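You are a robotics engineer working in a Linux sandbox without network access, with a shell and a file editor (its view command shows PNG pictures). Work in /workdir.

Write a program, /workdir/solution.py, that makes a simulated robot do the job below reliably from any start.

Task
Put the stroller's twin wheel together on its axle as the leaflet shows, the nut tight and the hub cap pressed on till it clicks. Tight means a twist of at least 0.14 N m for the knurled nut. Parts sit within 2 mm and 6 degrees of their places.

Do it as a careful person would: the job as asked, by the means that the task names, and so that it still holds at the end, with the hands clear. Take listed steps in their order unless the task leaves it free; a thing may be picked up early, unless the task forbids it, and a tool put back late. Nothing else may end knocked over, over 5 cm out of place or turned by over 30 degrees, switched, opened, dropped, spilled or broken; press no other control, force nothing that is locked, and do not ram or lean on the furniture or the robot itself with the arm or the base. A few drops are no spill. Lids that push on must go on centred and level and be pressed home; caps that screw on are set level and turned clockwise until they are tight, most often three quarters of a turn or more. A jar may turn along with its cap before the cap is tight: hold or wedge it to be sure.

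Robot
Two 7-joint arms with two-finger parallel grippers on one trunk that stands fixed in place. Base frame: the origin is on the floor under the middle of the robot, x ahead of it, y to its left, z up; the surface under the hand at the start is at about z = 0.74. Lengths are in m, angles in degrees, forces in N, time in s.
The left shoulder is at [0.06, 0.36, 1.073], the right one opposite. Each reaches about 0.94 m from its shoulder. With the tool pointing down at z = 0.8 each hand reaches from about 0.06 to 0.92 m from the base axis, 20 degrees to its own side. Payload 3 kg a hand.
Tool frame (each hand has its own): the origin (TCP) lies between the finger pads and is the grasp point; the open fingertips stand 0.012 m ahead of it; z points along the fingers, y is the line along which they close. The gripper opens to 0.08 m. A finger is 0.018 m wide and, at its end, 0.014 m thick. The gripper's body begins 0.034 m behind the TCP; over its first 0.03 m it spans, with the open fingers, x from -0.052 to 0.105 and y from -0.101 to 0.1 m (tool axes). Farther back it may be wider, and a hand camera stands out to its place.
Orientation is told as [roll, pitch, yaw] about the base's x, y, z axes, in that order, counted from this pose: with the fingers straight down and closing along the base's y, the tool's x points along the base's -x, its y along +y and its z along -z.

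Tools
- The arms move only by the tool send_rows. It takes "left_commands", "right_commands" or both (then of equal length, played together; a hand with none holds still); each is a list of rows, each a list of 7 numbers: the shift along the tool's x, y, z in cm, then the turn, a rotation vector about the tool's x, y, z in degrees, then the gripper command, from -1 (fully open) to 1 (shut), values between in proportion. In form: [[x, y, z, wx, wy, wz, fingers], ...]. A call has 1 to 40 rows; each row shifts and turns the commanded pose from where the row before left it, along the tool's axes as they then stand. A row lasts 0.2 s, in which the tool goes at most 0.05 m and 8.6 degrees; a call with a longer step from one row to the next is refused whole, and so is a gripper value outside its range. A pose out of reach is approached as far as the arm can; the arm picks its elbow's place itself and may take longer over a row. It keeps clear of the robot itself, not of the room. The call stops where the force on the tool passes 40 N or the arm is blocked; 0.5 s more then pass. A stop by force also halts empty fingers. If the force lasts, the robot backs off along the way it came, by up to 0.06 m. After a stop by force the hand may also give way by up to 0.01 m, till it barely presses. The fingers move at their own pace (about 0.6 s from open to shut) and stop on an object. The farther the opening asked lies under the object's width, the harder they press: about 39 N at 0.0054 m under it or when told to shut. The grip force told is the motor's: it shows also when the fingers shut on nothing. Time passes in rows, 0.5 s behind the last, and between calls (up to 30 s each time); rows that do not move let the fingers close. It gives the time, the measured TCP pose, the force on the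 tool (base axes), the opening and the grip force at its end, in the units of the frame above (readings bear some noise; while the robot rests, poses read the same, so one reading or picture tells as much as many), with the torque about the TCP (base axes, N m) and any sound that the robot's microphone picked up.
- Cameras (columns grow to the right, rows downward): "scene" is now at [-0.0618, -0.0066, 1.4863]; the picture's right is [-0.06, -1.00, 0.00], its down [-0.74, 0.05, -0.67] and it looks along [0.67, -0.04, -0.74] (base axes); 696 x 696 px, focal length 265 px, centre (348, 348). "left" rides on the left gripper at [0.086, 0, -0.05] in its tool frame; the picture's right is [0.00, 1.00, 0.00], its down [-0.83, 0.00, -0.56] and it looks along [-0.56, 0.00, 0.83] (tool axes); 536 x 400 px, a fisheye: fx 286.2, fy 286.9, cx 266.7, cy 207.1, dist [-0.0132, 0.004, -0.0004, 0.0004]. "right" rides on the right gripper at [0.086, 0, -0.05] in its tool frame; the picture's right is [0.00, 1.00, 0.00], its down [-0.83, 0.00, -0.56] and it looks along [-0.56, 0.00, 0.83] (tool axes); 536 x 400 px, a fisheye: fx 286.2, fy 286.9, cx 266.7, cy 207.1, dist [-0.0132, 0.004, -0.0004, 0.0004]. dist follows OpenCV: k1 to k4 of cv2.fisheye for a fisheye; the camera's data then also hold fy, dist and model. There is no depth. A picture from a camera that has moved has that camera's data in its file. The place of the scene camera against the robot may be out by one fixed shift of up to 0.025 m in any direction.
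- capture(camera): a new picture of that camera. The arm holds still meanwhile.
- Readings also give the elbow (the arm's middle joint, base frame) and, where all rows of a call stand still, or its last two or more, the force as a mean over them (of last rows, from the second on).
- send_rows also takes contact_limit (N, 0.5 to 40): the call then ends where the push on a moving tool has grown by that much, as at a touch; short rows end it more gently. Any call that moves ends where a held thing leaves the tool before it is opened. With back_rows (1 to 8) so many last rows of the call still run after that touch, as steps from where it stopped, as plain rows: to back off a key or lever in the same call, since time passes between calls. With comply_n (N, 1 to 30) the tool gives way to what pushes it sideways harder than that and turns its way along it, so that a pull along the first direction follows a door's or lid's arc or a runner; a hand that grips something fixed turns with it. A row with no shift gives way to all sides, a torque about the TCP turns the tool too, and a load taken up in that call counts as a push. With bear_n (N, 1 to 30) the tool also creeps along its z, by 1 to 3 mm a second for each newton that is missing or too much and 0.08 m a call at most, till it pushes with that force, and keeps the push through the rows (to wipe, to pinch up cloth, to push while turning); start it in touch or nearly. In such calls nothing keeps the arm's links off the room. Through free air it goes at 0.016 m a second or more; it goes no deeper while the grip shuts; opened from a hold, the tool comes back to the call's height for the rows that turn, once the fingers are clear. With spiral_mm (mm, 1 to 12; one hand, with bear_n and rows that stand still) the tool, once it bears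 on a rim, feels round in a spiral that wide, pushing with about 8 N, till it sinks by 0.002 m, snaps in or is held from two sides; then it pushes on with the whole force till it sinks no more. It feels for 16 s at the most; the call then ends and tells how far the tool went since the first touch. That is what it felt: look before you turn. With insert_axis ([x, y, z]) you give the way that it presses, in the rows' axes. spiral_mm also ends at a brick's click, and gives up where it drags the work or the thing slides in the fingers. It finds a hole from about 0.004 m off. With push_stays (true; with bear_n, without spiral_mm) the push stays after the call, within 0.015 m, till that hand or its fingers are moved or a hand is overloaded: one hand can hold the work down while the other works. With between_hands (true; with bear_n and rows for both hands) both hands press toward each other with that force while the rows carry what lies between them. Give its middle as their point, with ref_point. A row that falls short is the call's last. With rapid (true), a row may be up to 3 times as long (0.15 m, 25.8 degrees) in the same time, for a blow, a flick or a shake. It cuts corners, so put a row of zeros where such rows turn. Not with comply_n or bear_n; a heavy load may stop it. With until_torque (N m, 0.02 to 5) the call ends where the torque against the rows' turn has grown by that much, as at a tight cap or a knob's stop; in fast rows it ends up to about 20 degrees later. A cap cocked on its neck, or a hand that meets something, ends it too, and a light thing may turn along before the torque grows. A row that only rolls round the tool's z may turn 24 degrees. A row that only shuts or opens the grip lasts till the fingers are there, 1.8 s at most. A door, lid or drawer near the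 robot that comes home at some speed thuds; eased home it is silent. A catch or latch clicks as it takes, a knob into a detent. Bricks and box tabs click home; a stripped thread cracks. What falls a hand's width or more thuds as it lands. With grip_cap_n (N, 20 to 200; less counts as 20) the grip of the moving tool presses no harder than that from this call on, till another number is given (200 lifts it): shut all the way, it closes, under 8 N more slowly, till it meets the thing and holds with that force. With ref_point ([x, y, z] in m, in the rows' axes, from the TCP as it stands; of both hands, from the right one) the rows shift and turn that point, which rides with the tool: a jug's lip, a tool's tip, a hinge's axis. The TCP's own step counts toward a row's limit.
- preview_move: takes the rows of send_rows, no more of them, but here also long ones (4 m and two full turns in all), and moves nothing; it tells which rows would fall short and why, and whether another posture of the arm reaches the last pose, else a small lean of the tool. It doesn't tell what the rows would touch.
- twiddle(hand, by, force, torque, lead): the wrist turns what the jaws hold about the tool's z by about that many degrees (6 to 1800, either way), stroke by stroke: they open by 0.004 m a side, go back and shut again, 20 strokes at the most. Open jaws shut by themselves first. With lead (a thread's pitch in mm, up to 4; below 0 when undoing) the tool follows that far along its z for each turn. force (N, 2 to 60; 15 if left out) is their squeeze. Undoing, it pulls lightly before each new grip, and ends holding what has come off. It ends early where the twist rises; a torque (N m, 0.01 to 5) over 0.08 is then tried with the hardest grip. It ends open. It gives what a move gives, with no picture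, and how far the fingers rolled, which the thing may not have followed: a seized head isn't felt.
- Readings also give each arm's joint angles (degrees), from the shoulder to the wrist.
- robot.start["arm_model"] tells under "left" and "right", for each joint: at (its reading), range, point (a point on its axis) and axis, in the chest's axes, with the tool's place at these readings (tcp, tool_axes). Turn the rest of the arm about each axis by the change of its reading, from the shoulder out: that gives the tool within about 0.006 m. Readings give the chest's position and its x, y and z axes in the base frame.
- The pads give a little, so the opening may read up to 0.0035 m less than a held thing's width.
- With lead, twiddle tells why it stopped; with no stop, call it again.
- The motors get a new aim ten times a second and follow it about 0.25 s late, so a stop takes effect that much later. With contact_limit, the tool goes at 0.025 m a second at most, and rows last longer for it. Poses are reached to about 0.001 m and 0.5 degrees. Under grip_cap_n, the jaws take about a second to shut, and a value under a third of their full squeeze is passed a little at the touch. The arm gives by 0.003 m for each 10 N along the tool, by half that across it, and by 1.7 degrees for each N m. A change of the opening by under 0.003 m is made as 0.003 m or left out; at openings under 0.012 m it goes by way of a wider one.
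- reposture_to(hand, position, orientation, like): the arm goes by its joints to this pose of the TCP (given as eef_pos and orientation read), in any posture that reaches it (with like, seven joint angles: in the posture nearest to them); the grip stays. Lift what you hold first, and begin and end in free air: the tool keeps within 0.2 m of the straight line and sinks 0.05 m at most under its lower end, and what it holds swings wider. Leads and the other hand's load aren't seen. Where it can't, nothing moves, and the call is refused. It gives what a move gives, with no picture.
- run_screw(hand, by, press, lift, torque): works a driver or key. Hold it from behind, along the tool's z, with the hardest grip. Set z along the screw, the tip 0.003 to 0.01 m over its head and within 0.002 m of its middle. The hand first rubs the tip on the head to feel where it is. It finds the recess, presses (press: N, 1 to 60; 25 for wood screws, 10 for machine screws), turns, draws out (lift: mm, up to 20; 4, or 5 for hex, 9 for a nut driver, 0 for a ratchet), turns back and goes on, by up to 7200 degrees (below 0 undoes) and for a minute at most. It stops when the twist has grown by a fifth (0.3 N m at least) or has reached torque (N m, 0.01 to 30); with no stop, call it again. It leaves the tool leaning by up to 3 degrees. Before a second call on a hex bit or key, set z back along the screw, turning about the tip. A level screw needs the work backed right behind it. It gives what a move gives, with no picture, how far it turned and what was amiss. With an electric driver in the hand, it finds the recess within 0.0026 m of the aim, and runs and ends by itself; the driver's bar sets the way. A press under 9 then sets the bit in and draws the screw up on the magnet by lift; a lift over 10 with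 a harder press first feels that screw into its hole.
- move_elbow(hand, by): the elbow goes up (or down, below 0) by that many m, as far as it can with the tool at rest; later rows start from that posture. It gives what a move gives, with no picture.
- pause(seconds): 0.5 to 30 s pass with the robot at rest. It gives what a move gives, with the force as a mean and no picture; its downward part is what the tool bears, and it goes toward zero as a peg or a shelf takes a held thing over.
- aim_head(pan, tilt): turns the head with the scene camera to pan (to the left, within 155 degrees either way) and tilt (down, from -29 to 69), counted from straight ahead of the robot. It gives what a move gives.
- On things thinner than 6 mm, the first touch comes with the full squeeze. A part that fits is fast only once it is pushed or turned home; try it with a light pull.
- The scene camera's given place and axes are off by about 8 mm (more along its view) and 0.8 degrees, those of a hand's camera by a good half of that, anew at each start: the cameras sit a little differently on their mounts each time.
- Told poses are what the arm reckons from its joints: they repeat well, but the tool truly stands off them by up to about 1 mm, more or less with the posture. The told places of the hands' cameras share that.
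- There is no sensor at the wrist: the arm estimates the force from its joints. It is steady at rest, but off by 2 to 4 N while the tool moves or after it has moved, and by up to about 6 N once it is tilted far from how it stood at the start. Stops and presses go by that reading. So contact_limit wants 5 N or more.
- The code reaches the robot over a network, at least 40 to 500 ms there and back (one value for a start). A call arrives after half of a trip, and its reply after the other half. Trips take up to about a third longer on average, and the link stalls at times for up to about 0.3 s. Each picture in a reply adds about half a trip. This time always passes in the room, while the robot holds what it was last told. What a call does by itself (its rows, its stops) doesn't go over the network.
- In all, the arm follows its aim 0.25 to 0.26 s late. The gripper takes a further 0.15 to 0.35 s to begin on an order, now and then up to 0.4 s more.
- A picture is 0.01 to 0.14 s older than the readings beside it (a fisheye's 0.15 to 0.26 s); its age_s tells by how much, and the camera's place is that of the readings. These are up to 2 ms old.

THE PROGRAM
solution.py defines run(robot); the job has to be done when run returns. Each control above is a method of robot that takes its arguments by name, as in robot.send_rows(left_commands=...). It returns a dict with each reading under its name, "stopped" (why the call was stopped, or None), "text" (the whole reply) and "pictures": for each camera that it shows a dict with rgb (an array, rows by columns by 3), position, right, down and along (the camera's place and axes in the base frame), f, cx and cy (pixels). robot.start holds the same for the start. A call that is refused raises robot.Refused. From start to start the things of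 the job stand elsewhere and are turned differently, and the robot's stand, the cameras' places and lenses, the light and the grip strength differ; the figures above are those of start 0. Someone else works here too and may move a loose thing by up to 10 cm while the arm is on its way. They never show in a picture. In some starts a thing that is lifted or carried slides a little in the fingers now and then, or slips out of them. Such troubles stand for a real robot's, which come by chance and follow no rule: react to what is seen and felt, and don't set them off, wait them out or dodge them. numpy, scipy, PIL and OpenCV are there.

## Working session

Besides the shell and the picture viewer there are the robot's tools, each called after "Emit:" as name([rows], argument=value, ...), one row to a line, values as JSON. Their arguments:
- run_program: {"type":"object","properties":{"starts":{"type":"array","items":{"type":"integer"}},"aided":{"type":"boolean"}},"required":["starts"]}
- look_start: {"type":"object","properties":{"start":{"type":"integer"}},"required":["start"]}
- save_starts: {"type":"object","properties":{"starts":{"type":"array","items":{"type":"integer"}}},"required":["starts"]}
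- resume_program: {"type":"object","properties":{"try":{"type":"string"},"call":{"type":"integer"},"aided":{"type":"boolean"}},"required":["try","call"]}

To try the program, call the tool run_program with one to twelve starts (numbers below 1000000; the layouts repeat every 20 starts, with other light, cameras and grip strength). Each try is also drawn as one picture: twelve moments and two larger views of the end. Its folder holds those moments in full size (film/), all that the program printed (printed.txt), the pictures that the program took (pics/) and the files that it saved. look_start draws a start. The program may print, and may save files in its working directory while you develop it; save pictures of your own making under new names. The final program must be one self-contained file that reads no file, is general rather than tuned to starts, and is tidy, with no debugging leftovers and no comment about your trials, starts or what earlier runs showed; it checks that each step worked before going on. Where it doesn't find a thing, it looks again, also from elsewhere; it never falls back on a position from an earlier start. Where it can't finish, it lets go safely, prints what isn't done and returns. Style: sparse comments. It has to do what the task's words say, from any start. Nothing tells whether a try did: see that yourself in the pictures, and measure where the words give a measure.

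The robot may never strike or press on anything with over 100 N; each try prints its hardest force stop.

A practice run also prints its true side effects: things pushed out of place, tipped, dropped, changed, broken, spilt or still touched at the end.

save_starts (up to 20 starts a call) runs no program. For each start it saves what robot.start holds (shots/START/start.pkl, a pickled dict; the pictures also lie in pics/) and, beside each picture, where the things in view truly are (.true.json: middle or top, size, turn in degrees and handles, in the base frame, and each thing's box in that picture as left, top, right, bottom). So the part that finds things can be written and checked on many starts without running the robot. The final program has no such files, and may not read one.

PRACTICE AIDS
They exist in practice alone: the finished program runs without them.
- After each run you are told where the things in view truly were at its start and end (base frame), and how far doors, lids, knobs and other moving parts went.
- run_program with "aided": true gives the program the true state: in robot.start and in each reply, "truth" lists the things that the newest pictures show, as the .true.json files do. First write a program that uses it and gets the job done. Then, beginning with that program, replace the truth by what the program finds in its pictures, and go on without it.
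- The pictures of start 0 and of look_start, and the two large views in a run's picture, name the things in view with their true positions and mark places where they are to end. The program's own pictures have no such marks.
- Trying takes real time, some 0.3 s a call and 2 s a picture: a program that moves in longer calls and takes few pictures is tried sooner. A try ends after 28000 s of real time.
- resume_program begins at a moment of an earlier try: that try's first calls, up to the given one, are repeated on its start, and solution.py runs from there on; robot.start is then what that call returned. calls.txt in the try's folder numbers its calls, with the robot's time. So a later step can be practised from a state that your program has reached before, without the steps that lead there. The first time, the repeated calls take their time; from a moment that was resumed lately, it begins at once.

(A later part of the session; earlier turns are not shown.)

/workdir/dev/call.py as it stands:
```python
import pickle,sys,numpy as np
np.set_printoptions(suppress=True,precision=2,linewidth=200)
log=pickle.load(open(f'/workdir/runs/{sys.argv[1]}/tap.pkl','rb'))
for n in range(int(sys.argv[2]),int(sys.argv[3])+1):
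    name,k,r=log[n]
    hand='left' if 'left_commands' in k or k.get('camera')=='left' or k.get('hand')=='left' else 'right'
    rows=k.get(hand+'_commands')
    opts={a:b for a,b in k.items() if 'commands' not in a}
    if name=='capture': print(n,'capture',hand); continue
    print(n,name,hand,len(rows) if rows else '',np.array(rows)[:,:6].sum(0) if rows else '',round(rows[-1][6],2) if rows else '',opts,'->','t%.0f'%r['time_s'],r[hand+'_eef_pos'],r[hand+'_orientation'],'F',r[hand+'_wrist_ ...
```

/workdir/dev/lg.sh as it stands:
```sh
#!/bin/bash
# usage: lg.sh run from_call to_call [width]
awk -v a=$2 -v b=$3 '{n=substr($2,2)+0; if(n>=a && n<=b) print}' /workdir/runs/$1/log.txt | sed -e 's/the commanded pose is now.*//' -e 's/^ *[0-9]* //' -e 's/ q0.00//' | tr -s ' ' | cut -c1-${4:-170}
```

```bash
cd /workdir && bash dev/lg.sh 016_start3 85 130 170 | grep -v "elbow\| to 0\| to -0\| dz"; echo; bash dev/lg.sh 016_start3 270 440 170 | grep -v "elbow\| to 0\| to -0\| dz"
```

```text
#87 p22 took 0.0504 [ring 0.585,0.170,0.7730 t0 err -0.3,-0.1,19.0 T0]
#89 p22 !! stopped in row 3 (left hand): the held thing left the tool; 
#89 p22 HEARD thud
#89 p22 SETBACK the brake ring slipped out of the fingers
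#98 p24 inspect [ring 0.602,0.126,0.7540 t0 q0.68 err -0.7,0.5,0.0 T0]
#104 p26 inspect [ring 0.602,0.126,0.7540 t0 q0.68 err -0.8,0.3,-0.0 T0]
#104 p26 grip left [-70. -0. 0.] open 0.069 firm 1 gr 0 cost 0.0 [ring 0.602,0.126,0.7540 t0 q0.96 err -0.8,0.3,-0.0 T0]
#108 p27 pregrasp [ 0.53 -0.22 -0. ] share 0.55
#119 p27 took 0.0506 [ring 0.603,0.126,0.7738 t0 err -0.4,0.3,19.8 T0]
#127 p29 axle left moved [-0.13 -0.05] tilt 0.0 share 0.96
#127 p29 in hand [-0.1 -0.2 3.5 -0.2 -0. -0. ] share 0.54 [ring 0.667,0.035,0.8788 t0 err -0.8,-0.5,-0.2 T0]
#130 p29 enter False 7.4 [-1.2, -1.8, 2.0]

#272 p53 took 0.0376 [brack 0.821,0.136,0.7859 t0 err 0.1,1.1,19.9 T0]
#276 p53 laid [-1.08 1.06 0.09] [-44. -24. 0.] [brack 0.423,0.061,0.7561 t0 err -398.1,-73.9,-9.9 T0]
#286 p55 inspect [sleev 0.873,0.257,0.7469 t89 q0.62 err -1.1,0.4,0.9 T90]
#286 p55 grip left [-12. -16. 0.] open 0.023 firm 0 gr 1 cost 20.8 [sleev 0.873,0.257,0.7469 t89 q0.71 err -1.1,0.4,0.9 T90]
#290 p56 pregrasp [ 1.62 -0.38 0. ] share 0.33
#302 p56 took 0.0121 [sleev 0.875,0.257,0.7638 t86 err 0.8,0.2,17.8 T90]
#306 p56 laid [-0.23 0.65 -1.46] [-72. 43. 0.] [sleev 0.746,0.259,0.7615 t27 err -128.2,1.7,15.5 T90]
#316 p58 inspect [sleev 0.742,0.269,0.7568 t90 q0.65 err -0.9,-0.1,0.8 T90]
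#316 p58 grip left [-72. -16. 0.] open 0.031 firm 0 gr 1 cost 15.2 [sleev 0.742,0.269,0.7568 t90 q0.71 err -0.9,-0.1,0.8 T90]
#320 p59 pregrasp [ 0.38 0.23 -0. ] share 0.68
#329 p59 touch -0.4
#333 p59 took 0.0121 [sleev 0.742,0.269,0.7768 t91 err -0.7,0.1,20.8 T90]
#337 p59 laid [-0.4 0.93 -0.39] [-72. 43. -0.] [sleev 0.746,0.261,0.7626 t32 err 2.6,-8.1,6.6 T90]
#347 p61 inspect [sleev 0.742,0.272,0.7568 t89 q0.62 err -1.1,-0.4,0.8 T90]
#347 p61 grip left [-72. -16. 0.] open 0.031 firm 0 gr 1 cost 15.2 [sleev 0.742,0.272,0.7568 t89 q0.71 err -1.1,-0.4,0.8 T90]
#351 p62 pregrasp [-0. -0. -0.] share 0.00
#351 p62 SETBACK the spacer sleeve is not where it was
#358 p64 inspect [sleev 0.788,0.195,0.7568 t89 q0.75 err -0.7,-0.7,0.8 T90]
#364 p66 inspect [sleev 0.788,0.195,0.7568 t89 q0.78 err -0.6,-0.5,0.8 T90]
#364 p66 grip left [-65. -24. 0.] open 0.031 firm 0 gr 1 cost 14.7 [sleev 0.788,0.195,0.7568 t89 q0.71 err -0.6,-0.5,0.8 T90]
#368 p67 pregrasp [ 0.1 0.52 -0. ] share 0.60
#373 p67 touch -0.7
#377 p67 took 0.0121 [sleev 0.789,0.196,0.7775 t91 err -0.4,0.3,21.5 T90]
#381 p67 laid [-0.6 -0.09 0.39] [55. 42. 0.] [sleev 0.745,0.220,0.7633 t25 err -43.5,23.9,7.3 T90]
#391 p69 inspect [sleev 0.748,0.224,0.7610 t0 q0.76 err -0.3,-0.0,-0.0 T180]
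#391 p69 grip left [-52. 0. 0.] open 0.031 firm 1 gr 0 cost 0.0 [sleev 0.748,0.224,0.7610 t0 q0.71 err -0.3,-0.0,-0.0 T180]
#395 p70 pregrasp [ 0.73 -0.58 0. ] share 0.85
#401 p70 took 0.0133 [sleev 0.748,0.223,0.7810 t0 err 0.2,-0.9,20.0 T180]
#409 p72 axle left moved [0.24 0.21] tilt 0.0 share 0.97
#409 p72 in hand [0.3 0.1 0. 0. 0.3 0. ] share 0.86 [sleev 0.666,0.036,0.8887 t0 err -0.7,-0.3,-0.3 T180]
#418 p72 enter False 6.9 [-0.6, 0.1, 0.2]
#420 p73 in hand [ 0. -0. -0.2 0.1 -0.1 -0. ] share 0.82 [sleev 0.668,0.035,0.8684 t0 err -0.0,-0.2,0.4 T180]
#420 p73 entered? off 0.9 sunk 6.8 tilt 0.2
#421 p73 sink False -0.7 [-0.1, -0.1, 1.2]
#431 p75 axle left moved [-0.21 -0.03] tilt 0.0 share 0.96
#431 p75 on axle -1.6 [sleev 0.667,0.035,0.8035 t0 err -0.8,0.4,-1.5 T180]
#431 p75 == leg bracket
#438 p77 inspect [nut 0.553,-0.035,0.7528 t36 q0.91 err 0.6,1.3,-0.2 T37 axleyaw [-90.0]]
#438 p77 grip right [180. 36. 0.] open 0.045 firm 1 gr 0 cost 0.6 [nut 0.553,-0.035,0.7528 t36 q0.63 err 0.6,1.3,-0.2 T37 axleyaw [-90.0]]
```

Emit:
run_program(starts=[12,13,16,18,19,5,6,15,17,23], aided=true)

```text
start 12: the program ran to its end; ended at 1300 s after 812 calls; force stops 0; side effects: none; picture: runs/017_start12/film.png
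truly, at the start (base frame, m): axle wheel middle [0.668, -0.065, 0.807], turned -90.0 degrees; brake ring middle [0.486, -0.084, 0.744], turned 110.0 degrees; nylon washer middle [0.623, 0.16, 0.759], turned -90.0 degrees; ball bearing middle [0.693, 0.195, 0.761], turned -90.0 degrees; spacer sleeve middle [0.699, 0.069, 0.761], turned -13.0 degrees; ball bearing middle [0.693, 0.255, 0.761], turned -90.0 degrees; nylon washer middle [0.623, 0.215, 0.759], turned -90.0 degrees; loose wheel middle [0.718, -0.245, 0.763], turned 7.0 degrees; nylon washer middle [0.623, 0.27, 0.759], turned -90.0 degrees; leg bracket middle [0.778, 0.082, 0.766], turned -82.0 degrees; knurled nut middle [0.521, -0.009, 0.746], turned -32.0 degrees; hub cap middle [0.563, -0.388, 0.765], turned 22.0 degrees; blue work board middle [0.708, -0.065, 0.749], turned -90.0 degrees; twin wheel leaflet middle [0.974, -0.039, 0.873], turned -90.0 degrees
truly, at the end (base frame, m): axle wheel middle [0.668, -0.065, 0.807], turned -89.0 degrees; brake ring middle [0.668, -0.065, 0.78], turned 122.0 degrees; loose wheel middle [0.669, -0.065, 0.838], turned 15.0 degrees; leg bracket middle [0.668, -0.064, 0.805], turned -101.0 degrees; knurled nut middle [0.668, -0.065, 0.862], turned 82.0 degrees; hub cap middle [0.669, -0.065, 0.859], turned 74.0 degrees
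The twin wheel is assembled, with the nut tight and the cap clicked on.
cpu 26 s; flags:  738 #496 p86 NOT ENTERED spirals 3

start 13: the program ran to its end; ended at 1336 s after 826 calls; force stops 0; side effects: none; picture: runs/017_start13/film.png
truly, at the start (base frame, m): axle wheel middle [0.586, 0.014, 0.807], turned -178.0 degrees; brake ring middle [0.498, 0.14, 0.751], turned 135.0 degrees; nylon washer middle [0.573, 0.21, 0.759], turned -90.0 degrees; ball bearing middle [0.643, 0.245, 0.761], turned -90.0 degrees; spacer sleeve middle [0.79, 0.214, 0.761], turned 110.0 degrees; ball bearing middle [0.643, 0.305, 0.761], turned -90.0 degrees; nylon washer middle [0.573, 0.265, 0.759], turned -90.0 degrees; loose wheel middle [0.724, -0.177, 0.763], turned 77.0 degrees; nylon washer middle [0.573, 0.32, 0.759], turned -90.0 degrees; leg bracket middle [0.764, 0.043, 0.766], turned -118.0 degrees; knurled nut middle [0.536, -0.095, 0.756], turned 165.0 degrees; hub cap middle [0.602, -0.348, 0.765], turned 94.0 degrees; blue work board middle [0.658, -0.015, 0.749], turned -90.0 degrees; twin wheel leaflet middle [0.946, -0.024, 0.873], turned -90.0 degrees
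truly, at the end (base frame, m): axle wheel middle [0.589, 0.014, 0.807], turned 178.0 degrees; brake ring middle [0.589, 0.014, 0.78], turned 40.0 degrees; loose wheel middle [0.589, 0.014, 0.838], turned 103.0 degrees; nylon washer middle [0.589, 0.014, 0.853], turned -149.0 degrees; leg bracket middle [0.59, 0.016, 0.805], turned -115.0 degrees; knurled nut middle [0.589, 0.014, 0.862], turned -29.0 degrees; hub cap middle [0.589, 0.014, 0.859], turned 135.0 degrees
The twin wheel is assembled, with the nut tight and the cap clicked on.
cpu 26 s; flags:  spirals 1

start 16: the program ran to its end; ended at 1508 s after 929 calls; force stops 0; side effects: none; picture: runs/017_start16/film.png
truly, at the start (base frame, m): axle wheel middle [0.489, -0.058, 0.805], turned -65.0 degrees; brake ring middle [0.564, 0.094, 0.754], turned -70.0 degrees; nylon washer middle [0.573, 0.16, 0.759], turned -90.0 degrees; ball bearing middle [0.643, 0.195, 0.761], turned -90.0 degrees; spacer sleeve middle [0.735, 0.327, 0.761], turned -73.0 degrees; ball bearing middle [0.643, 0.255, 0.761], turned -90.0 degrees; nylon washer middle [0.573, 0.215, 0.759], turned -90.0 degrees; loose wheel middle [0.682, -0.278, 0.763], turned -178.0 degrees; nylon washer middle [0.573, 0.27, 0.759], turned -90.0 degrees; leg bracket middle [0.781, -0.068, 0.766], turned 78.0 degrees; knurled nut middle [0.625, -0.049, 0.756], turned -16.0 degrees; hub cap middle [0.581, -0.434, 0.765], turned -73.0 degrees; blue work board middle [0.658, -0.065, 0.749], turned -90.0 degrees; orange toddler top middle [0.929, 0.318, 0.764], its own corners (two of the hem, then the upper outer ends) [[0.942, 0.415, 0.745], [1.017, 0.232, 0.743], [0.953, 0.275, 0.748], [0.874, 0.313, 0.743]], the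 middle of its top edge [0.995, 0.342, 0.741], 20% lying open
truly, at the end (base frame, m): axle wheel middle [0.411, -0.056, 0.797], turned -84.0 degrees; brake ring middle [0.411, -0.056, 0.77], turned -114.0 degrees; loose wheel middle [0.411, -0.056, 0.828], turned -157.0 degrees; nylon washer middle [0.411, -0.056, 0.843], turned 178.0 degrees; leg bracket middle [0.411, -0.054, 0.795], turned -84.0 degrees; knurled nut middle [0.411, -0.056, 0.852], turned 106.0 degrees; hub cap middle [0.411, -0.056, 0.849], turned -21.0 degrees
truly, parts that move: shoe proofer bottle trigger turns from 0 (shut) to 20 (open) degrees: -0 at the start, -0 to -0 on the way, -0 at the end
The twin wheel is assembled, with the nut tight and the cap clicked on.
cpu 31 s; flags:  566 #369 p66 !! stopped in row 4 (left hand): the held thing left the tool; the commanded pose is now the mea |  566 #369 p66 SETBACK the leg bracket slipped out of the fingers |  695 #448 p79 !! stopped in row 7 (left hand): the held thing left the tool; the commanded pose is now the mea |  695 #448 p79 SETBACK the bearing slipped out of the fingers spirals 5

start 18: the program ran to its end; ended at 1409 s after 885 calls; force stops 1, the hardest at 40 N; side effects: none; picture: runs/017_start18/film.png
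truly, at the start (base frame, m): axle wheel middle [0.523, -0.019, 0.803], turned -22.0 degrees; brake ring middle [0.695, 0.084, 0.754], turned -141.0 degrees; nylon washer middle [0.62, 0.163, 0.759], turned -89.0 degrees; ball bearing middle [0.689, 0.199, 0.761], turned -89.0 degrees; spacer sleeve middle [0.795, 0.289, 0.761], turned 45.0 degrees; ball bearing middle [0.688, 0.259, 0.761], turned -89.0 degrees; nylon washer middle [0.619, 0.218, 0.759], turned -89.0 degrees; loose wheel middle [0.776, -0.189, 0.763], turned -167.0 degrees; nylon washer middle [0.618, 0.273, 0.759], turned -89.0 degrees; leg bracket middle [0.83, 0.04, 0.766], turned 79.0 degrees; knurled nut middle [0.609, -0.178, 0.756], turned -146.0 degrees; hub cap middle [0.605, -0.382, 0.765], turned 42.0 degrees; blue work board middle [0.709, -0.06, 0.749], turned -89.0 degrees
truly, at the end (base frame, m): axle wheel middle [0.46, -0.014, 0.797], turned -33.0 degrees; brake ring middle [0.46, -0.014, 0.77], turned -176.0 degrees; loose wheel middle [0.46, -0.014, 0.828], turned -152.0 degrees; nylon washer middle [0.46, -0.014, 0.843], turned -172.0 degrees; leg bracket middle [0.461, -0.013, 0.795], turned -136.0 degrees; knurled nut middle [0.46, -0.014, 0.852], turned 7.0 degrees; hub cap middle [0.46, -0.014, 0.849], turned 93.0 degrees
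The twin wheel is assembled, with the nut tight and the cap clicked on.
cpu 29 s; flags:  460 #317 p59 SETBACK the leg bracket is not where it was spirals 4

start 19: the program ran to its end; ended at 1441 s after 904 calls; force stops 0; side effects: none; picture: runs/017_start19/film.png
truly, at the start (base frame, m): axle wheel middle [0.619, -0.07, 0.807], turned -90.0 degrees; brake ring middle [0.532, 0.052, 0.754], turned -88.0 degrees; nylon washer middle [0.572, 0.155, 0.759], turned -90.0 degrees; ball bearing middle [0.642, 0.191, 0.761], turned -90.0 degrees; spacer sleeve middle [0.574, 0.108, 0.761], turned 127.0 degrees; ball bearing middle [0.641, 0.251, 0.761], turned -90.0 degrees; nylon washer middle [0.572, 0.21, 0.759], turned -90.0 degrees; loose wheel middle [0.724, -0.266, 0.763], turned -163.0 degrees; nylon washer middle [0.571, 0.265, 0.759], turned -90.0 degrees; leg bracket middle [0.769, 0.06, 0.766], turned -110.0 degrees; knurled nut middle [0.502, -0.16, 0.752], turned 93.0 degrees; hub cap middle [0.498, -0.373, 0.761], turned -88.0 degrees; blue work board middle [0.659, -0.069, 0.749], turned -90.0 degrees; twin wheel leaflet middle [0.938, -0.065, 0.873], turned -90.0 degrees
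truly, at the end (base frame, m): axle wheel middle [0.62, -0.067, 0.807], turned -84.0 degrees; brake ring middle [0.62, -0.067, 0.78], turned -103.0 degrees; loose wheel middle [0.62, -0.067, 0.838], turned -122.0 degrees; nylon washer middle [0.62, -0.067, 0.853], turned -142.0 degrees; leg bracket middle [0.62, -0.066, 0.805], turned -102.0 degrees; knurled nut middle [0.62, -0.067, 0.862], turned -127.0 degrees; hub cap middle [0.62, -0.067, 0.859], turned 20.0 degrees
The twin wheel is assembled, with the nut tight and the cap clicked on.
cpu 30 s; flags:  106 #79 p22 SETBACK the brake ring is not where it was |  346 #243 p53 !! stopped in row 6 (left hand): the held thing left the tool; the commanded pose is now the mea |  346 #243 p53 SETBACK the spacer sleeve slipped out of the fingers |  492 #336 p66 !! stopped in row 13 (left hand): the arm was blocked (forearm on something outside); the comman |  594 #391 p72 !! stopped in row 14 (left hand): the held thing left the tool; the commanded pose is now the me |  594 #391 p72 SETBACK the leg bracket slipped out of the fingers |  819 #543 p98 !! stopped in row 13 (left hand): the arm was blocked; the commanded pose is now the measured on spirals 1

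start 5: the program ran to its end; ended at 1575 s after 1252 calls; force stops 0; side effects: none; picture: runs/017_start5/film.png
truly, at the start (base frame, m): axle wheel middle [0.604, -0.003, 0.807], turned 89.0 degrees; brake ring middle [0.434, 0.047, 0.744], turned -163.0 degrees; nylon washer middle [0.573, 0.21, 0.759], turned -90.0 degrees; ball bearing middle [0.643, 0.245, 0.761], turned -90.0 degrees; spacer sleeve middle [0.598, 0.166, 0.761], turned -71.0 degrees; ball bearing middle [0.643, 0.305, 0.761], turned -90.0 degrees; nylon washer middle [0.573, 0.265, 0.759], turned -90.0 degrees; loose wheel middle [0.667, -0.205, 0.763], turned 30.0 degrees; nylon washer middle [0.573, 0.32, 0.759], turned -90.0 degrees; leg bracket middle [0.766, 0.194, 0.766], turned 86.0 degrees; knurled nut middle [0.514, -0.13, 0.756], turned 51.0 degrees; hub cap middle [0.489, -0.317, 0.76], turned -166.0 degrees; blue work board middle [0.658, -0.015, 0.749], turned -90.0 degrees
truly, at the end (base frame, m): axle wheel middle [0.604, -0.003, 0.807], turned 89.0 degrees; brake ring middle [0.604, -0.003, 0.78], turned -167.0 degrees; loose wheel middle [0.604, -0.003, 0.838], turned 63.0 degrees; nylon washer middle [0.573, 0.32, 0.759], turned -90.0 degrees; leg bracket middle [0.604, -0.002, 0.805], turned -47.0 degrees; knurled nut middle [0.467, -0.147, 0.746], turned 47.0 degrees; hub cap middle [0.488, -0.317, 0.76], turned -166.0 degrees
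Not finished: the axle wheel is not to be found. Still to go on: loose wheel, washer, knurled nut, hub cap.
cpu 50 s; flags:  407 #297 p54 !! stopped in row 18 (right hand): the held thing left the tool; the commanded pose is now the m |  407 #297 p54 SETBACK the knurled nut slipped out of the fingers | 1082 #830 p185 SETBACK the axle wheel is not to be found | 1277 #1002 p239 SETBACK the axle wheel is not to be found | 1361 #1073 p261 SETBACK the loose wheel is not to be found spirals 1

start 6: the program ran to its end; ended at 1811 s after 1058 calls; force stops 1, the hardest at 40 N; side effects: none; picture: runs/017_start6/film.png
truly, at the start (base frame, m): axle wheel middle [0.482, -0.117, 0.804], turned -137.0 degrees; brake ring middle [0.405, 0.034, 0.744], turned 23.0 degrees; nylon washer middle [0.573, 0.16, 0.759], turned -90.0 degrees; ball bearing middle [0.643, 0.195, 0.761], turned -90.0 degrees; spacer sleeve middle [0.633, 0.151, 0.761], turned 81.0 degrees; ball bearing middle [0.643, 0.255, 0.761], turned -90.0 degrees; nylon washer middle [0.573, 0.215, 0.759], turned -90.0 degrees; loose wheel middle [0.693, -0.265, 0.763], turned -70.0 degrees; nylon washer middle [0.573, 0.27, 0.759], turned -90.0 degrees; leg bracket middle [0.71, 0.063, 0.766], turned -14.0 degrees; knurled nut middle [0.509, 0.018, 0.756], turned 118.0 degrees; hub cap middle [0.574, -0.418, 0.765], turned 104.0 degrees; blue work board middle [0.658, -0.065, 0.749], turned -90.0 degrees; twin wheel leaflet middle [0.936, -0.037, 0.873], turned -92.0 degrees
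truly, at the end (base frame, m): axle wheel middle [0.662, -0.045, 0.807], turned -138.0 degrees; brake ring middle [0.662, -0.045, 0.78], turned 10.0 degrees; loose wheel middle [0.662, -0.044, 0.838], turned -27.0 degrees; leg bracket middle [0.662, -0.043, 0.805], turned -67.0 degrees; knurled nut middle [0.662, -0.045, 0.862], turned -140.0 degrees; hub cap middle [0.662, -0.044, 0.859], turned 156.0 degrees
The twin wheel is assembled, with the nut tight and the cap clicked on.
cpu 34 s; flags:  612 #369 p67 !! stopped in row 1 (left hand): the arm was blocked (forearm on something outside); the command |  612 #369 p67 SETBACK the left hand was stopped on its way (stopped in row 1 (left hand): the arm was blocked  |  775 #463 p82 SETBACK the left hand fell short of its aim spirals 6

start 15: the program ran to its end; ended at 1231 s after 810 calls; force stops 0; side effects: none; picture: runs/017_start15/film.png
truly, at the start (base frame, m): axle wheel middle [0.59, -0.138, 0.805], turned -167.0 degrees; brake ring middle [0.671, 0.095, 0.754], turned 2.0 degrees; nylon washer middle [0.673, 0.21, 0.759], turned -90.0 degrees; ball bearing middle [0.743, 0.245, 0.761], turned -90.0 degrees; spacer sleeve middle [0.884, 0.288, 0.761], turned -147.0 degrees; ball bearing middle [0.743, 0.305, 0.761], turned -90.0 degrees; nylon washer middle [0.673, 0.265, 0.759], turned -90.0 degrees; loose wheel middle [0.793, -0.215, 0.763], turned -70.0 degrees; nylon washer middle [0.673, 0.32, 0.759], turned -90.0 degrees; leg bracket middle [0.788, -0.022, 0.766], turned 7.0 degrees; knurled nut middle [0.617, 0.018, 0.756], turned 108.0 degrees; hub cap middle [0.698, -0.371, 0.765], turned 90.0 degrees; blue work board middle [0.758, -0.015, 0.749], turned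 -90.0 degrees
truly, at the end (base frame, m): axle wheel middle [0.509, -0.137, 0.797], turned 177.0 degrees; brake ring middle [0.509, -0.137, 0.77], turned -33.0 degrees; loose wheel middle [0.509, -0.137, 0.828], turned -57.0 degrees; leg bracket middle [0.51, -0.135, 0.795], turned -97.0 degrees; knurled nut middle [0.509, -0.137, 0.852], turned -126.0 degrees; hub cap middle [0.509, -0.137, 0.849], turned 139.0 degrees
truly, parts that move: shoe proofer bottle trigger turns from 0 (shut) to 20 (open) degrees: -0 at the start, -0 to -0 on the way, -0 at the end
The twin wheel is assembled, with the nut tight and the cap clicked on.
cpu 27 s; flags:  108 #84 p20 !! stopped in row 3 (right hand): the held thing left the tool; the commanded pose is now the mea |  108 #84 p20 SETBACK the axle wheel slipped out of the fingers spirals 2

start 17: the program ran to its end; ended at 1154 s after 765 calls; force stops 0; side effects: none; picture: runs/017_start17/film.png
truly, at the start (base frame, m): axle wheel middle [0.668, -0.065, 0.807], turned -90.0 degrees; brake ring middle [0.667, 0.092, 0.754], turned -18.0 degrees; nylon washer middle [0.623, 0.16, 0.759], turned -90.0 degrees; ball bearing middle [0.693, 0.195, 0.761], turned -90.0 degrees; spacer sleeve middle [0.833, 0.168, 0.761], turned -16.0 degrees; ball bearing middle [0.693, 0.255, 0.761], turned -90.0 degrees; nylon washer middle [0.623, 0.215, 0.759], turned -90.0 degrees; loose wheel middle [0.743, -0.265, 0.763], turned -70.0 degrees; nylon washer middle [0.623, 0.27, 0.759], turned -90.0 degrees; leg bracket middle [0.778, 0.081, 0.766], turned -82.0 degrees; knurled nut middle [0.504, -0.061, 0.746], turned 58.0 degrees; hub cap middle [0.587, -0.35, 0.765], turned -144.0 degrees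; blue work board middle [0.708, -0.065, 0.749], turned -90.0 degrees
truly, at the end (base frame, m): axle wheel middle [0.669, -0.065, 0.807], turned -90.0 degrees; brake ring middle [0.669, -0.065, 0.78], turned -38.0 degrees; loose wheel middle [0.669, -0.065, 0.838], turned -50.0 degrees; nylon washer middle [0.669, -0.065, 0.853], turned -142.0 degrees; leg bracket middle [0.669, -0.063, 0.805], turned -103.0 degrees; knurled nut middle [0.669, -0.065, 0.862], turned -128.0 degrees; hub cap middle [0.669, -0.065, 0.859], turned -103.0 degrees
The twin wheel is assembled, with the nut tight and the cap clicked on.
cpu 26 s; flags:  spirals 2

start 23: the program ran to its end; ended at 2812 s after 1653 calls; force stops 1, the hardest at 40 N; side effects: none; picture: runs/017_start23/film.png
truly, at the start (base frame, m): axle wheel middle [0.668, 0.035, 0.807], turned -90.0 degrees; brake ring middle [0.585, 0.17, 0.754], turned -171.0 degrees; nylon washer middle [0.623, 0.26, 0.759], turned -90.0 degrees; ball bearing middle [0.693, 0.295, 0.761], turned -90.0 degrees; spacer sleeve middle [0.874, 0.257, 0.746], turned -91.0 degrees; ball bearing middle [0.693, 0.355, 0.761], turned -90.0 degrees; nylon washer middle [0.623, 0.315, 0.759], turned -90.0 degrees; loose wheel middle [0.767, -0.177, 0.763], turned -122.0 degrees; nylon washer middle [0.623, 0.37, 0.759], turned -90.0 degrees; leg bracket middle [0.821, 0.135, 0.766], turned 108.0 degrees; knurled nut middle [0.552, -0.036, 0.753], turned 58.0 degrees; hub cap middle [0.706, -0.323, 0.765], turned 47.0 degrees; blue work board middle [0.708, 0.035, 0.749], turned -90.0 degrees; twin wheel leaflet middle [0.984, -0.027, 0.873], turned -91.0 degrees
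truly, at the end (base frame, m): axle wheel middle [0.668, 0.038, 0.807], turned -88.0 degrees; brake ring middle [0.668, 0.038, 0.78], turned 158.0 degrees; loose wheel middle [0.668, 0.039, 0.838], turned -90.0 degrees; nylon washer middle [0.668, 0.039, 0.853], turned 152.0 degrees; leg bracket middle [0.668, 0.04, 0.805], turned -99.0 degrees; knurled nut middle [0.668, 0.038, 0.862], turned -105.0 degrees; hub cap middle [0.668, 0.039, 0.859], turned 90.0 degrees
The twin wheel is assembled, with the nut tight and the cap clicked on.
cpu 53 s; flags:  562 #363 p60 SETBACK the spacer sleeve could not be gripped squarely |  791 #489 p74 SETBACK the spacer sleeve could not be gripped squarely | 1019 #613 p88 SETBACK the spacer sleeve could not be gripped squarely | 1248 #740 p102 SETBACK the spacer sleeve could not be gripped squarely | 1469 #858 p116 SETBACK the spacer sleeve could not be gripped squarely | 1552 #904 p124 !! stopped in row 1 (left hand): the force on the tool passed its limit at 40 N (the readings a | 1680 #967 p130 SETBACK the spacer sleeve could not be gripped squarely spirals 2
```

```bash
cd /workdir && bash dev/lg.sh 017_start5 540 640 170 | grep -v "elbow\| to 0\| to -0\| dz" | head -30; for r in 12 13 16 18 19 6 15 17 23; do echo == $r; awk '/== loose/{f=1} /== washer/{f=0} f' runs/017_start$r/log.txt | grep "axle .* moved" | cut -d' ' -f4- | tr -s ' ' | tr '\n' ';'; echo; grep "  twist" runs/017_start$r/log.txt | awk '{printf "%s/%s ", $5,$7}'; echo; done
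```

```text
#542 p95 axle right moved [0.52 0.39] tilt 0.0 share 0.32
#548 p97 axle right moved [-0.15 0.11] tilt 0.0 share 0.24
#554 p99 axle right moved [-0.22 -0.18] tilt 0.0 share 0.33
#560 p101 axle right moved [0.18 0.07] tilt 0.0 share 0.23
#566 p103 axle right moved [0.35 0.4 ] tilt 0.0 share 0.34
#572 p105 inspect [wheel 0.612,0.081,0.7619 t10 q0.17 err 8.4,84.5,-76.1 T0]
#578 p107 inspect
#615 p119 sighting [wheel 0.952,0.197,0.7630 t0 q0.43 err 347.5,199.9,-75.0 T0]
#621 p121 inspect [wheel 0.975,0.222,0.7645 t9 q0.32 err 371.0,225.0,-73.5 T0]
#627 p123 inspect
#627 p123 sighting [wheel 0.936,0.489,0.7630 t0 q0.35 err 331.5,491.9,-75.0 T0]
#633 p125 inspect [wheel 0.933,0.496,0.7640 t4 q0.20 err 329.3,499.3,-74.0 T0]
#639 p127 inspect [wheel 0.955,0.545,0.7630 t0 q0.18 err 350.7,547.6,-75.0 T0]
#639 p127 sighting [wheel 0.838,0.261,0.7630 t0 q0.23 err 234.0,264.3,-75.0 T0]
#639 p127 sighting [wheel 0.966,-0.312,0.7630 t0 q0.21 err 361.6,-309.0,-75.0 T0]
== 12
p80 axle right moved [-0.45 -0.79] tilt 0.0 share 0.79;p85 axle right moved [ 0.08 -0.12] tilt 0.0 share 0.39;p86 axle right moved [-1.74 2.18] tilt 0.0 share 0.21;p88 axle right moved [-0.74 -0.33] tilt 0.0 share 0.37;p91 axle right moved [0.4 0.52] tilt 0.0 share 0.31;
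0.02/0.0 0.01/0.0 0.01/0.0 0.03/0.0 0.01/0.1 0.02/0.0 0.02/0.1 0.02/0.0 0.02/0.1 0.19/-0.1 0.32/-0.1 
== 13
p80 axle right moved [0.29 0.64] tilt 0.0 share 0.83;p85 axle right moved [0.04 0.01] tilt 0.0 share 0.44;p88 axle right moved [-0.06 0.66] tilt 0.0 share 0.27;
0.02/0.0 0.01/0.0 0.04/-0.1 0.00/0.0 0.02/-0.0 0.00/0.0 0.02/0.0 0.04/0.0 0.01/-0.0 0.02/0.0 0.01/0.0 0.01/0.0 0.11/-0.1 0.22/0.0 0.45/0.0 
== 16
p101 axle right moved [-1.08 -0.08] tilt 0.0 share 0.68;p106 axle right moved [-0.7 -0. ] tilt 0.0 share 0.40;p109 axle right moved [-0.14 0.04] tilt 0.0 share 0.24;p111 axle right moved [-0.12 0.49] tilt 0.0 share 0.32;p113 axle right moved [-0.24 0.12] tilt 0.0 share 0.28;
0.03/0.2 0.01/0.0 0.01/0.0 0.06/0.1 0.02/0.0 0.06/0.0 0.03/0.0 0.00/0.0 0.00/0.0 0.06/0.0 0.54/-0.1 0.37/-0.2 
== 18
p94 axle right moved [-0.26 0.03] tilt 0.0 share 0.81;p99 axle right moved [-0.06 -0.05] tilt 0.0 share 0.40;p102 axle right moved [ 0.32 -1.06] tilt 0.0 share 0.32;
0.03/-0.1 0.03/0.0 0.04/0.0 0.02/0.0 0.03/0.0 0.03/0.0 0.04/0.0 0.03/0.0 0.03/-0.1 0.03/0.0 0.36/-0.1 0.34/0.0 
== 19
p100 axle right moved [1.05 0.12] tilt 0.0 share 0.80;p105 axle right moved [-0.35 -0.05] tilt 0.0 share 0.39;p108 axle right moved [ 1.41 -0.04] tilt 0.0 share 0.25;
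-0.01/0.0 0.02/0.0 0.03/0.0 0.07/0.1 0.02/0.0 0.00/-0.0 0.04/0.0 0.01/0.0 0.01/0.0 0.04/-0.0 0.25/-0.1 0.61/-0.2 
== 6
axle right moved [0.02 0.17] tilt 0.0 share 0.43;axle right moved [ 0.17 -0.48] tilt 0.0 share 0.20;axle right moved [-0.16 -0.33] tilt 0.0 share 0.34;axle right moved [-0.08 -0.19] tilt 0.0 share 0.20;axle right moved [-0.1 0.19] tilt 0.0 share 0.35;axle right moved [-0.27 -0.05] tilt 0.0 share 0.25;axle right moved [ 0.17 -0.14] tilt 0.0 share 0.35;axle right moved [-0.15 -0.05] tilt 0.0 share 0.28;
0.04/-0.0 0.01/0.0 0.00/0.0 0.04/-0.0 0.03/0.0 0.01/0.0 0.02/0.1 0.02/0.1 0.02/0.0 0.58/-0.1 0.58/-0.1 
== 15
p93 axle right moved [-0.16 -0.83] tilt 0.0 share 0.76;p98 axle right moved [ 0.24 -0.12] tilt 0.0 share 0.48;p101 axle right moved [-0.05 -0.19] tilt 0.0 share 0.25;p103 axle right moved [0.56 0.2 ] tilt 0.0 share 0.36;p105 axle right moved [-0.56 0.09] tilt 0.0 share 0.25;p107 axle right moved [-0.21 -0.08] tilt 0.0 share 0.38;p109 axle right moved [-0.01 -0.11] tilt 0.0 share 0.30;
0.02/0.0 0.02/0.0 0.02/0.0 -0.01/0.1 0.02/0.0 0.00/0.0 0.04/0.1 0.44/-0.1 0.44/-0.3 
== 17
p80 axle right moved [ 1.16 -0.63] tilt 0.0 share 0.79;p85 axle right moved [ 0.03 -0.25] tilt 0.0 share 0.37;p86 axle right moved [-0.52 0.18] tilt 0.0 share 0.26;p88 axle right moved [0.37 0.06] tilt 0.0 share 0.30;
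0.01/0.1 0.00/0.1 0.02/0.0 0.01/0.0 0.02/-0.0 0.02/0.0 0.00/0.1 0.02/0.0 0.32/-0.1 0.31/-0.1 
== 23
axle right moved [-0.32 0.7 ] tilt 0.0 share 0.77;axle right moved [-0.24 -0.47] tilt 0.0 share 0.36;axle right moved [0.48 0.33] tilt 0.0 share 0.21;axle right moved [0.26 0.29] tilt 0.0 share 0.31;axle right moved [ 0.15 -0.31] tilt 0.0 share 0.18;axle right moved [ 0.12 -0.12] tilt 0.0 share 0.32;axle right moved [-0.08 0.12] tilt 0.0 share 0.28;
0.01/0.0 0.01/0.1 0.01/0.0 0.02/0.0 0.01/0.0 0.00/0.1 0.02/0.0 0.02/0.0 0.02/0.0 0.64/0.2 0.30/0.0 
```

```bash
cd /workdir && bash dev/lg.sh 017_start19 320 345 170 | grep -v " dz"; python3 dev/call.py 017_start19 333 338 200 | cut -c1-330;  bash dev/lg.sh 017_start19 530 550 170 | grep -v " dz"; python3 dev/call.py 017_start19 541 545 200 | cut -c1-330; bash dev/lg.sh 017_start6 355 470 170 | grep -v " dz";  python3 dev/call.py 017_start6 365 371 200 | cut -c1-330; python3 dev/call.py 017_start6 459 464 200 | cut -c1-330
```

```text
#322 p63 enter False 7.3 [-1.1, -2.0, 0.7]
#324 p64 in hand [ 0. -0.3 -0.2 0. -0.2 0. ] share 0.79 [sleev 0.619,-0.071,0.8682 t0 err -0.5,-0.8,0.2 T2]
#324 p64 entered? off 0.3 sunk 6.8 tilt 0.2
#325 p64 sink True 34.0 [-0.5, -0.6, 0.4]
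#335 p66 axle left moved [-0.17 0.23] tilt 0.0 share 0.95
#335 p66 on axle -1.6 [sleev 0.618,-0.070,0.8035 t0 err -0.8,-0.4,-1.5 T0]
#335 p66 == leg bracket
#336 p66 !! stopped in row 13 (left hand): the arm was blocked (forearm on something outside); 
#336 p66 elbow 0.078 [0.38 0.35 0.98]
#337 p66 to 0.050 [0.38 0.35 0.98]
#343 p68 inspect [nut 0.503,-0.161,0.7518 t32 q0.91 err 0.9,-0.7,-0.2 T33 axleyaw [-90.0]]
#343 p68 grip right [179. 32. 0.] open 0.045 firm 1 gr 0 cost 1.5 [nut 0.503,-0.161,0.7518 t32 q0.75 err 0.9,-0.7,-0.2 T33 axleyaw [-90.0]]
333 send_rows left 10 [  0.   0.   0.   0.   0. -70.] -1.0 {} -> t486 [0.6188, -0.0708, 0.9198] [-0.1, -0.2, -22.3] F [-0.4, 0.2, 0.9] M [-0.14, 0.06, 0.02] w 0.08  
334 send_rows left 2 [0. 0. 0. 0. 0. 0.] -1.0 {} -> t487 [0.6188, -0.0708, 0.9197] [-0.1, -0.2, -22.4] F [-0.5, 0.0, 1.2] M [-0.16, 0.05, 0.04] w 0.08  
335 capture left
336 send_rows left 13 [ 32.12  36.88  -6.     0.     0.   -22.45] -1.0 {} -> t492 [0.3816, 0.3541, 0.9768] [0.1, -0.2, -0.3] F [-1.1, -0.3, 0.8] M [0.03, -0.02, 0.05] w 0.08 stopped in row 13 (left hand): the arm was blocked (forearm on something outside); the commanded pose is now the measured one 
337 move_elbow left    {'hand': 'left', 'by': 0.1} -> t493 [0.3817, 0.3542, 0.9767] [0.1, -0.3, -0.3] F [-1.1, -1.1, 0.4] M [0.19, -0.06, 0.08] w 0.08  
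338 send_rows right 8 [-19.07  22.27   6.11  -0.08  -0.12 -24.36] -1.0 {} -> t495 [0.5274, -0.1041, 0.9197] [0.1, -0.1, 24.2] F [-0.2, -0.1, 0.6] M [0.09, 0.01, -0.21] w 0.08  
#531 p96 in hand [ 0.1 -0.1 0.2 0.3 -0.3 -0. ] share 0.75 [washe 0.618,-0.070,0.8578 t0 err -0.7,-1.4,-0.2 T1]
#531 p96 entered? off 0.2 sunk 7.7 tilt 0.5
#532 p96 sink False -1.1 [-2.3, -0.7, 2.9]
#542 p98 axle left moved [-0.56 -0.07] tilt 0.0 share 0.78
#542 p98 on axle -0.6 [washe 0.618,-0.071,0.8240 t0 err -0.8,-0.5,-0.0 T1]
#542 p98 == loose wheel
#543 p98 !! stopped in row 13 (left hand): the arm was blocked; 
#543 p98 elbow 0.074 [0.41 0.31 0.97]
#544 p98 to 0.050 [0.41 0.31 0.97]
#547 p99 elbow 0.051 [0.41 0.31 0.97]
#548 p99 to 0.051 [0.41 0.31 0.97]
#549 p99 elbow 0.072 [0.38 0.36 0.98]
#550 p99 to 0.041 [0.38 0.36 0.98]
541 send_rows left 2 [0. 0. 0. 0. 0. 0.] -1.0 {} -> t814 [0.6192, -0.0704, 0.9184] [0.3, -0.1, -22.5] F [-1.4, -2.0, 1.2] M [0.22, -0.13, 0.03] w 0.0797  
542 capture left
543 send_rows left 13 [ 32.23  36.78  -6.     0.     0.   -22.7 ] -1.0 {} -> t819 [0.407, 0.3059, 0.9686] [0.0, -0.1, -3.0] F [-2.2, 0.3, 0.6] M [-0.02, -0.09, -0.05] w 0.0797 stopped in row 13 (left hand): the arm was blocked; the commanded pose is now the measured one 
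544 move_elbow left    {'hand': 'left', 'by': 0.1} -> t820 [0.407, 0.3059, 0.9685] [0.0, -0.1, -3.0] F [-1.6, -0.5, 0.7] M [-0.02, -0.1, -0.04] w 0.0797  
545 send_rows right 11 [-32.49  27.93   6.09   0.2    0.05 -27.21] -1.0 {} -> t823 [0.6396, -0.0134, 0.9199] [0.0, 0.3, 27.4] F [-2.2, -0.7, 0.2] M [0.05, -0.29, -0.06] w 0.08  
#355 p67 pregrasp [-0.02 1.45 -0. ] share 0.81
#367 p67 took 0.021 [beari 0.642,0.257,0.7809 t0 err -0.7,1.6,19.9 T0]
#369 p67 !! stopped in row 1 (left hand): the arm was blocked (forearm on something outside); 
#369 p67 SETBACK the left hand was stopped on its way (stopped in row 1 (left hand): the arm was blocked (forearm on something outside); 
#369 p67 elbow 0.127 [0.64 0.24 0.93]
#370 p67 to 0.056 [0.64 0.24 0.93]
#371 p67 elbow 0.062 [0.7 0.29 0.92]
#372 p67 to 0.032 [0.7 0.29 0.92]
#374 p67 laid [-0.07 0.03 0.39] [-61. -0. 0.] [beari 0.696,0.294,0.7539 t0 err 52.9,39.0,-7.1 T0]
#379 p67 elbow 0.054 [ 0.45 -0.17 0.92]
#380 p67 to 0.030 [ 0.45 -0.17 0.92]
#385 p69 axle left moved [ 0.28 -0.02] tilt 0.0 share 0.80
#391 p71 inspect [beari 0.696,0.293,0.7535 t0 q0.98 err -0.5,0.0,0.5 T0] [beari 0.865,0.187,0.7533 t51 q0.16 err 168.1,-106.4,0.3 T0] [beari 0.821,0.273,0.7501 t44 q0.16 
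#391 p71 grip left [-50. 0. 0.] open 0.039 firm 1 gr 1 cost 0.9 [beari 0.696,0.293,0.7535 t0 q0.80 err -0.5,0.0,0.5 T0]
#395 p72 pregrasp [-0.37 0.97 -0. ] share 0.85
#398 p72 touch -0.6
#402 p72 took 0.0206 [beari 0.696,0.294,0.7742 t0 err -1.5,0.8,21.2 T0]
#410 p74 axle left moved [-0.03 -0.21] tilt 0.0 share 0.85
#410 p74 in hand [-0.5 0.9 0.6 -0.1 1.2 0. ] share 0.86 [beari 0.390,-0.155,0.8710 t1 err 0.6,0.2,-1.0 T0]
#419 p74 enter False 7.2 [-3.2, 3.0, -1.3]
#421 p75 in hand [-0.1 -0.1 -0.2 -0.1 -0.1 0. ] share 0.87 [beari 0.390,-0.155,0.8505 t0 err 0.9,-0.0,-0.5 T1]
#421 p75 entered? off 0.1 sunk 7.0 tilt 0.2
#422 p75 sink True 29.6 [-0.6, 3.2, -0.6]
#432 p77 axle left moved [-0.26 0.09] tilt 0.0 share 0.79
#432 p77 on axle -1.5 [beari 0.390,-0.155,0.8080 t0 err -0.1,0.2,-1.0 T0]
#432 p77 == washer
#438 p79 inspect [washe 0.573,0.215,0.7595 t0 q0.97 err -0.2,0.1,0.5 T0] [washe 0.644,0.198,0.7536 t23 q0.31 err 71.1,-17.1,-5.4 T0] [washe 0.643,0.251,0.7577 t23 q0.29 e
#438 p79 grip left [-60. 4. 0.] open 0.038 firm 1 gr 0 cost 0.4 [washe 0.573,0.215,0.7595 t0 q0.81 err -0.2,0.1,0.5 T0]
#442 p80 pregrasp [-0.11 1.07 -0. ] share 0.73
#454 p80 took 0.0192 [washe 0.572,0.216,0.7795 t0 err -0.7,1.3,20.5 T0]
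#462 p82 axle left moved [0.23 0.06] tilt 0.0 share 0.83
#462 p82 in hand [-0.3 0.8 -0.2 -0.8 1. -0. ] share 0.84 [washe 0.395,-0.142,0.8707 t1 err 1.4,1.2,-0.3 T3]
#463 p82 SETBACK the left hand fell short of its aim
365 send_rows left 1 [0. 0. 0. 0. 0. 0.] 0.02 {} -> t602 [0.6425, 0.2562, 0.7697] [-0.2, -0.1, -60.1] F [-2.0, 3.0, 0.8] M [-0.07, -0.13, 0.01] w 0.0395  
366 send_rows left 2 [0. 0. 0. 0. 0. 0.] 1.0 {} -> t604 [0.6425, 0.2562, 0.7696] [-0.2, -0.1, -60.1] F [-2.0, 3.0, 0.8] M [-0.07, -0.13, 0.02] w 0.021  
367 send_rows left 5 [ 0.  0. -2. -0. -0. -0.] 1.0 {} -> t605 [0.6424, 0.2565, 0.7891] [-0.2, 0.0, -60.1] F [-3.9, 5.2, -1.4] M [-0.42, -0.5, 0.1] w 0.021  
368 send_rows left 7 [  0.    0.  -13.1  -0.   -0.   -0. ] 1.0 {} -> t608 [0.6426, 0.2565, 0.9204] [-0.2, 0.0, -60.1] F [-2.1, 3.7, -2.5] M [-0.29, -0.22, 0.0] w 0.021  
369 send_rows left 18 [-40.27 -33.39   0.04   0.04  -0.11  42.36] 1.0 {} -> t612 [0.6423, 0.2439, 0.927] [0.9, -0.3, -61.3] F [-2.5, 3.9, 0.5] M [-0.32, -0.28, -0.03] w 0.021 stopped in row 1 (left hand): the arm was blocked (forearm on something outside); the commanded pose is now the measured one 
370 move_elbow left    {'hand': 'left', 'by': 0.1} -> t614 [0.6425, 0.2436, 0.9272] [0.9, -0.3, -61.3] F [-1.2, 3.3, -0.8] M [-0.23, -0.12, 0.07] w 0.021  
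371 send_rows left 3 [1.8  7.11 0.77 0.9  0.19 0.  ] 1.0 {} -> t615 [0.6958, 0.2937, 0.9196] [0.0, -0.2, -61.1] F [-2.9, 4.5, -1.0] M [-0.48, -0.36, -0.07] w 0.021  
459 send_rows left 4 [ 5.31 -0.    3.05 -0.    0.   -0.  ] 1.0 {} -> t770 [0.3938, -0.1431, 0.8945] [0.2, 3.7, -100.9] F [-3.4, 4.3, -1.9] M [-0.31, -0.43, -0.01] w 0.0189  
460 send_rows left 2 [-0.11 -0.    1.6  -0.    0.   -0.  ] 1.0 {} -> t771 [0.3943, -0.1428, 0.8779] [0.2, 3.7, -100.8] F [-2.8, 4.0, -0.3] M [-0.3, -0.29, 0.23] w 0.0189  
461 send_rows left 2 [0. 0. 0. 0. 0. 0.] 1.0 {} -> t772 [0.3943, -0.1429, 0.8781] [0.2, 3.7, -100.9] F [-2.8, 4.0, -0.4] M [-0.3, -0.29, 0.24] w 0.0189  
462 capture left
463 send_rows left 4 [-0.02 -0.05  1.12  0.81 -1.    0.03] 1.0 {} -> t775 [0.3941, -0.142, 0.8675] [-0.5, 2.8, -101.0] F [-2.2, 3.9, -0.4] M [-0.34, -0.28, 0.16] w 0.0189  
464 send_rows left 6 [ 0.26 -0.05 -5.24 -0.    0.    0.  ] 1.0 {} -> t777 [0.3937, -0.1424, 0.9195] [-0.5, 2.8, -101.0] F [-2.9, 3.5, -0.7] M [-0.25, -0.4, -0.04] w 0.0189  
```

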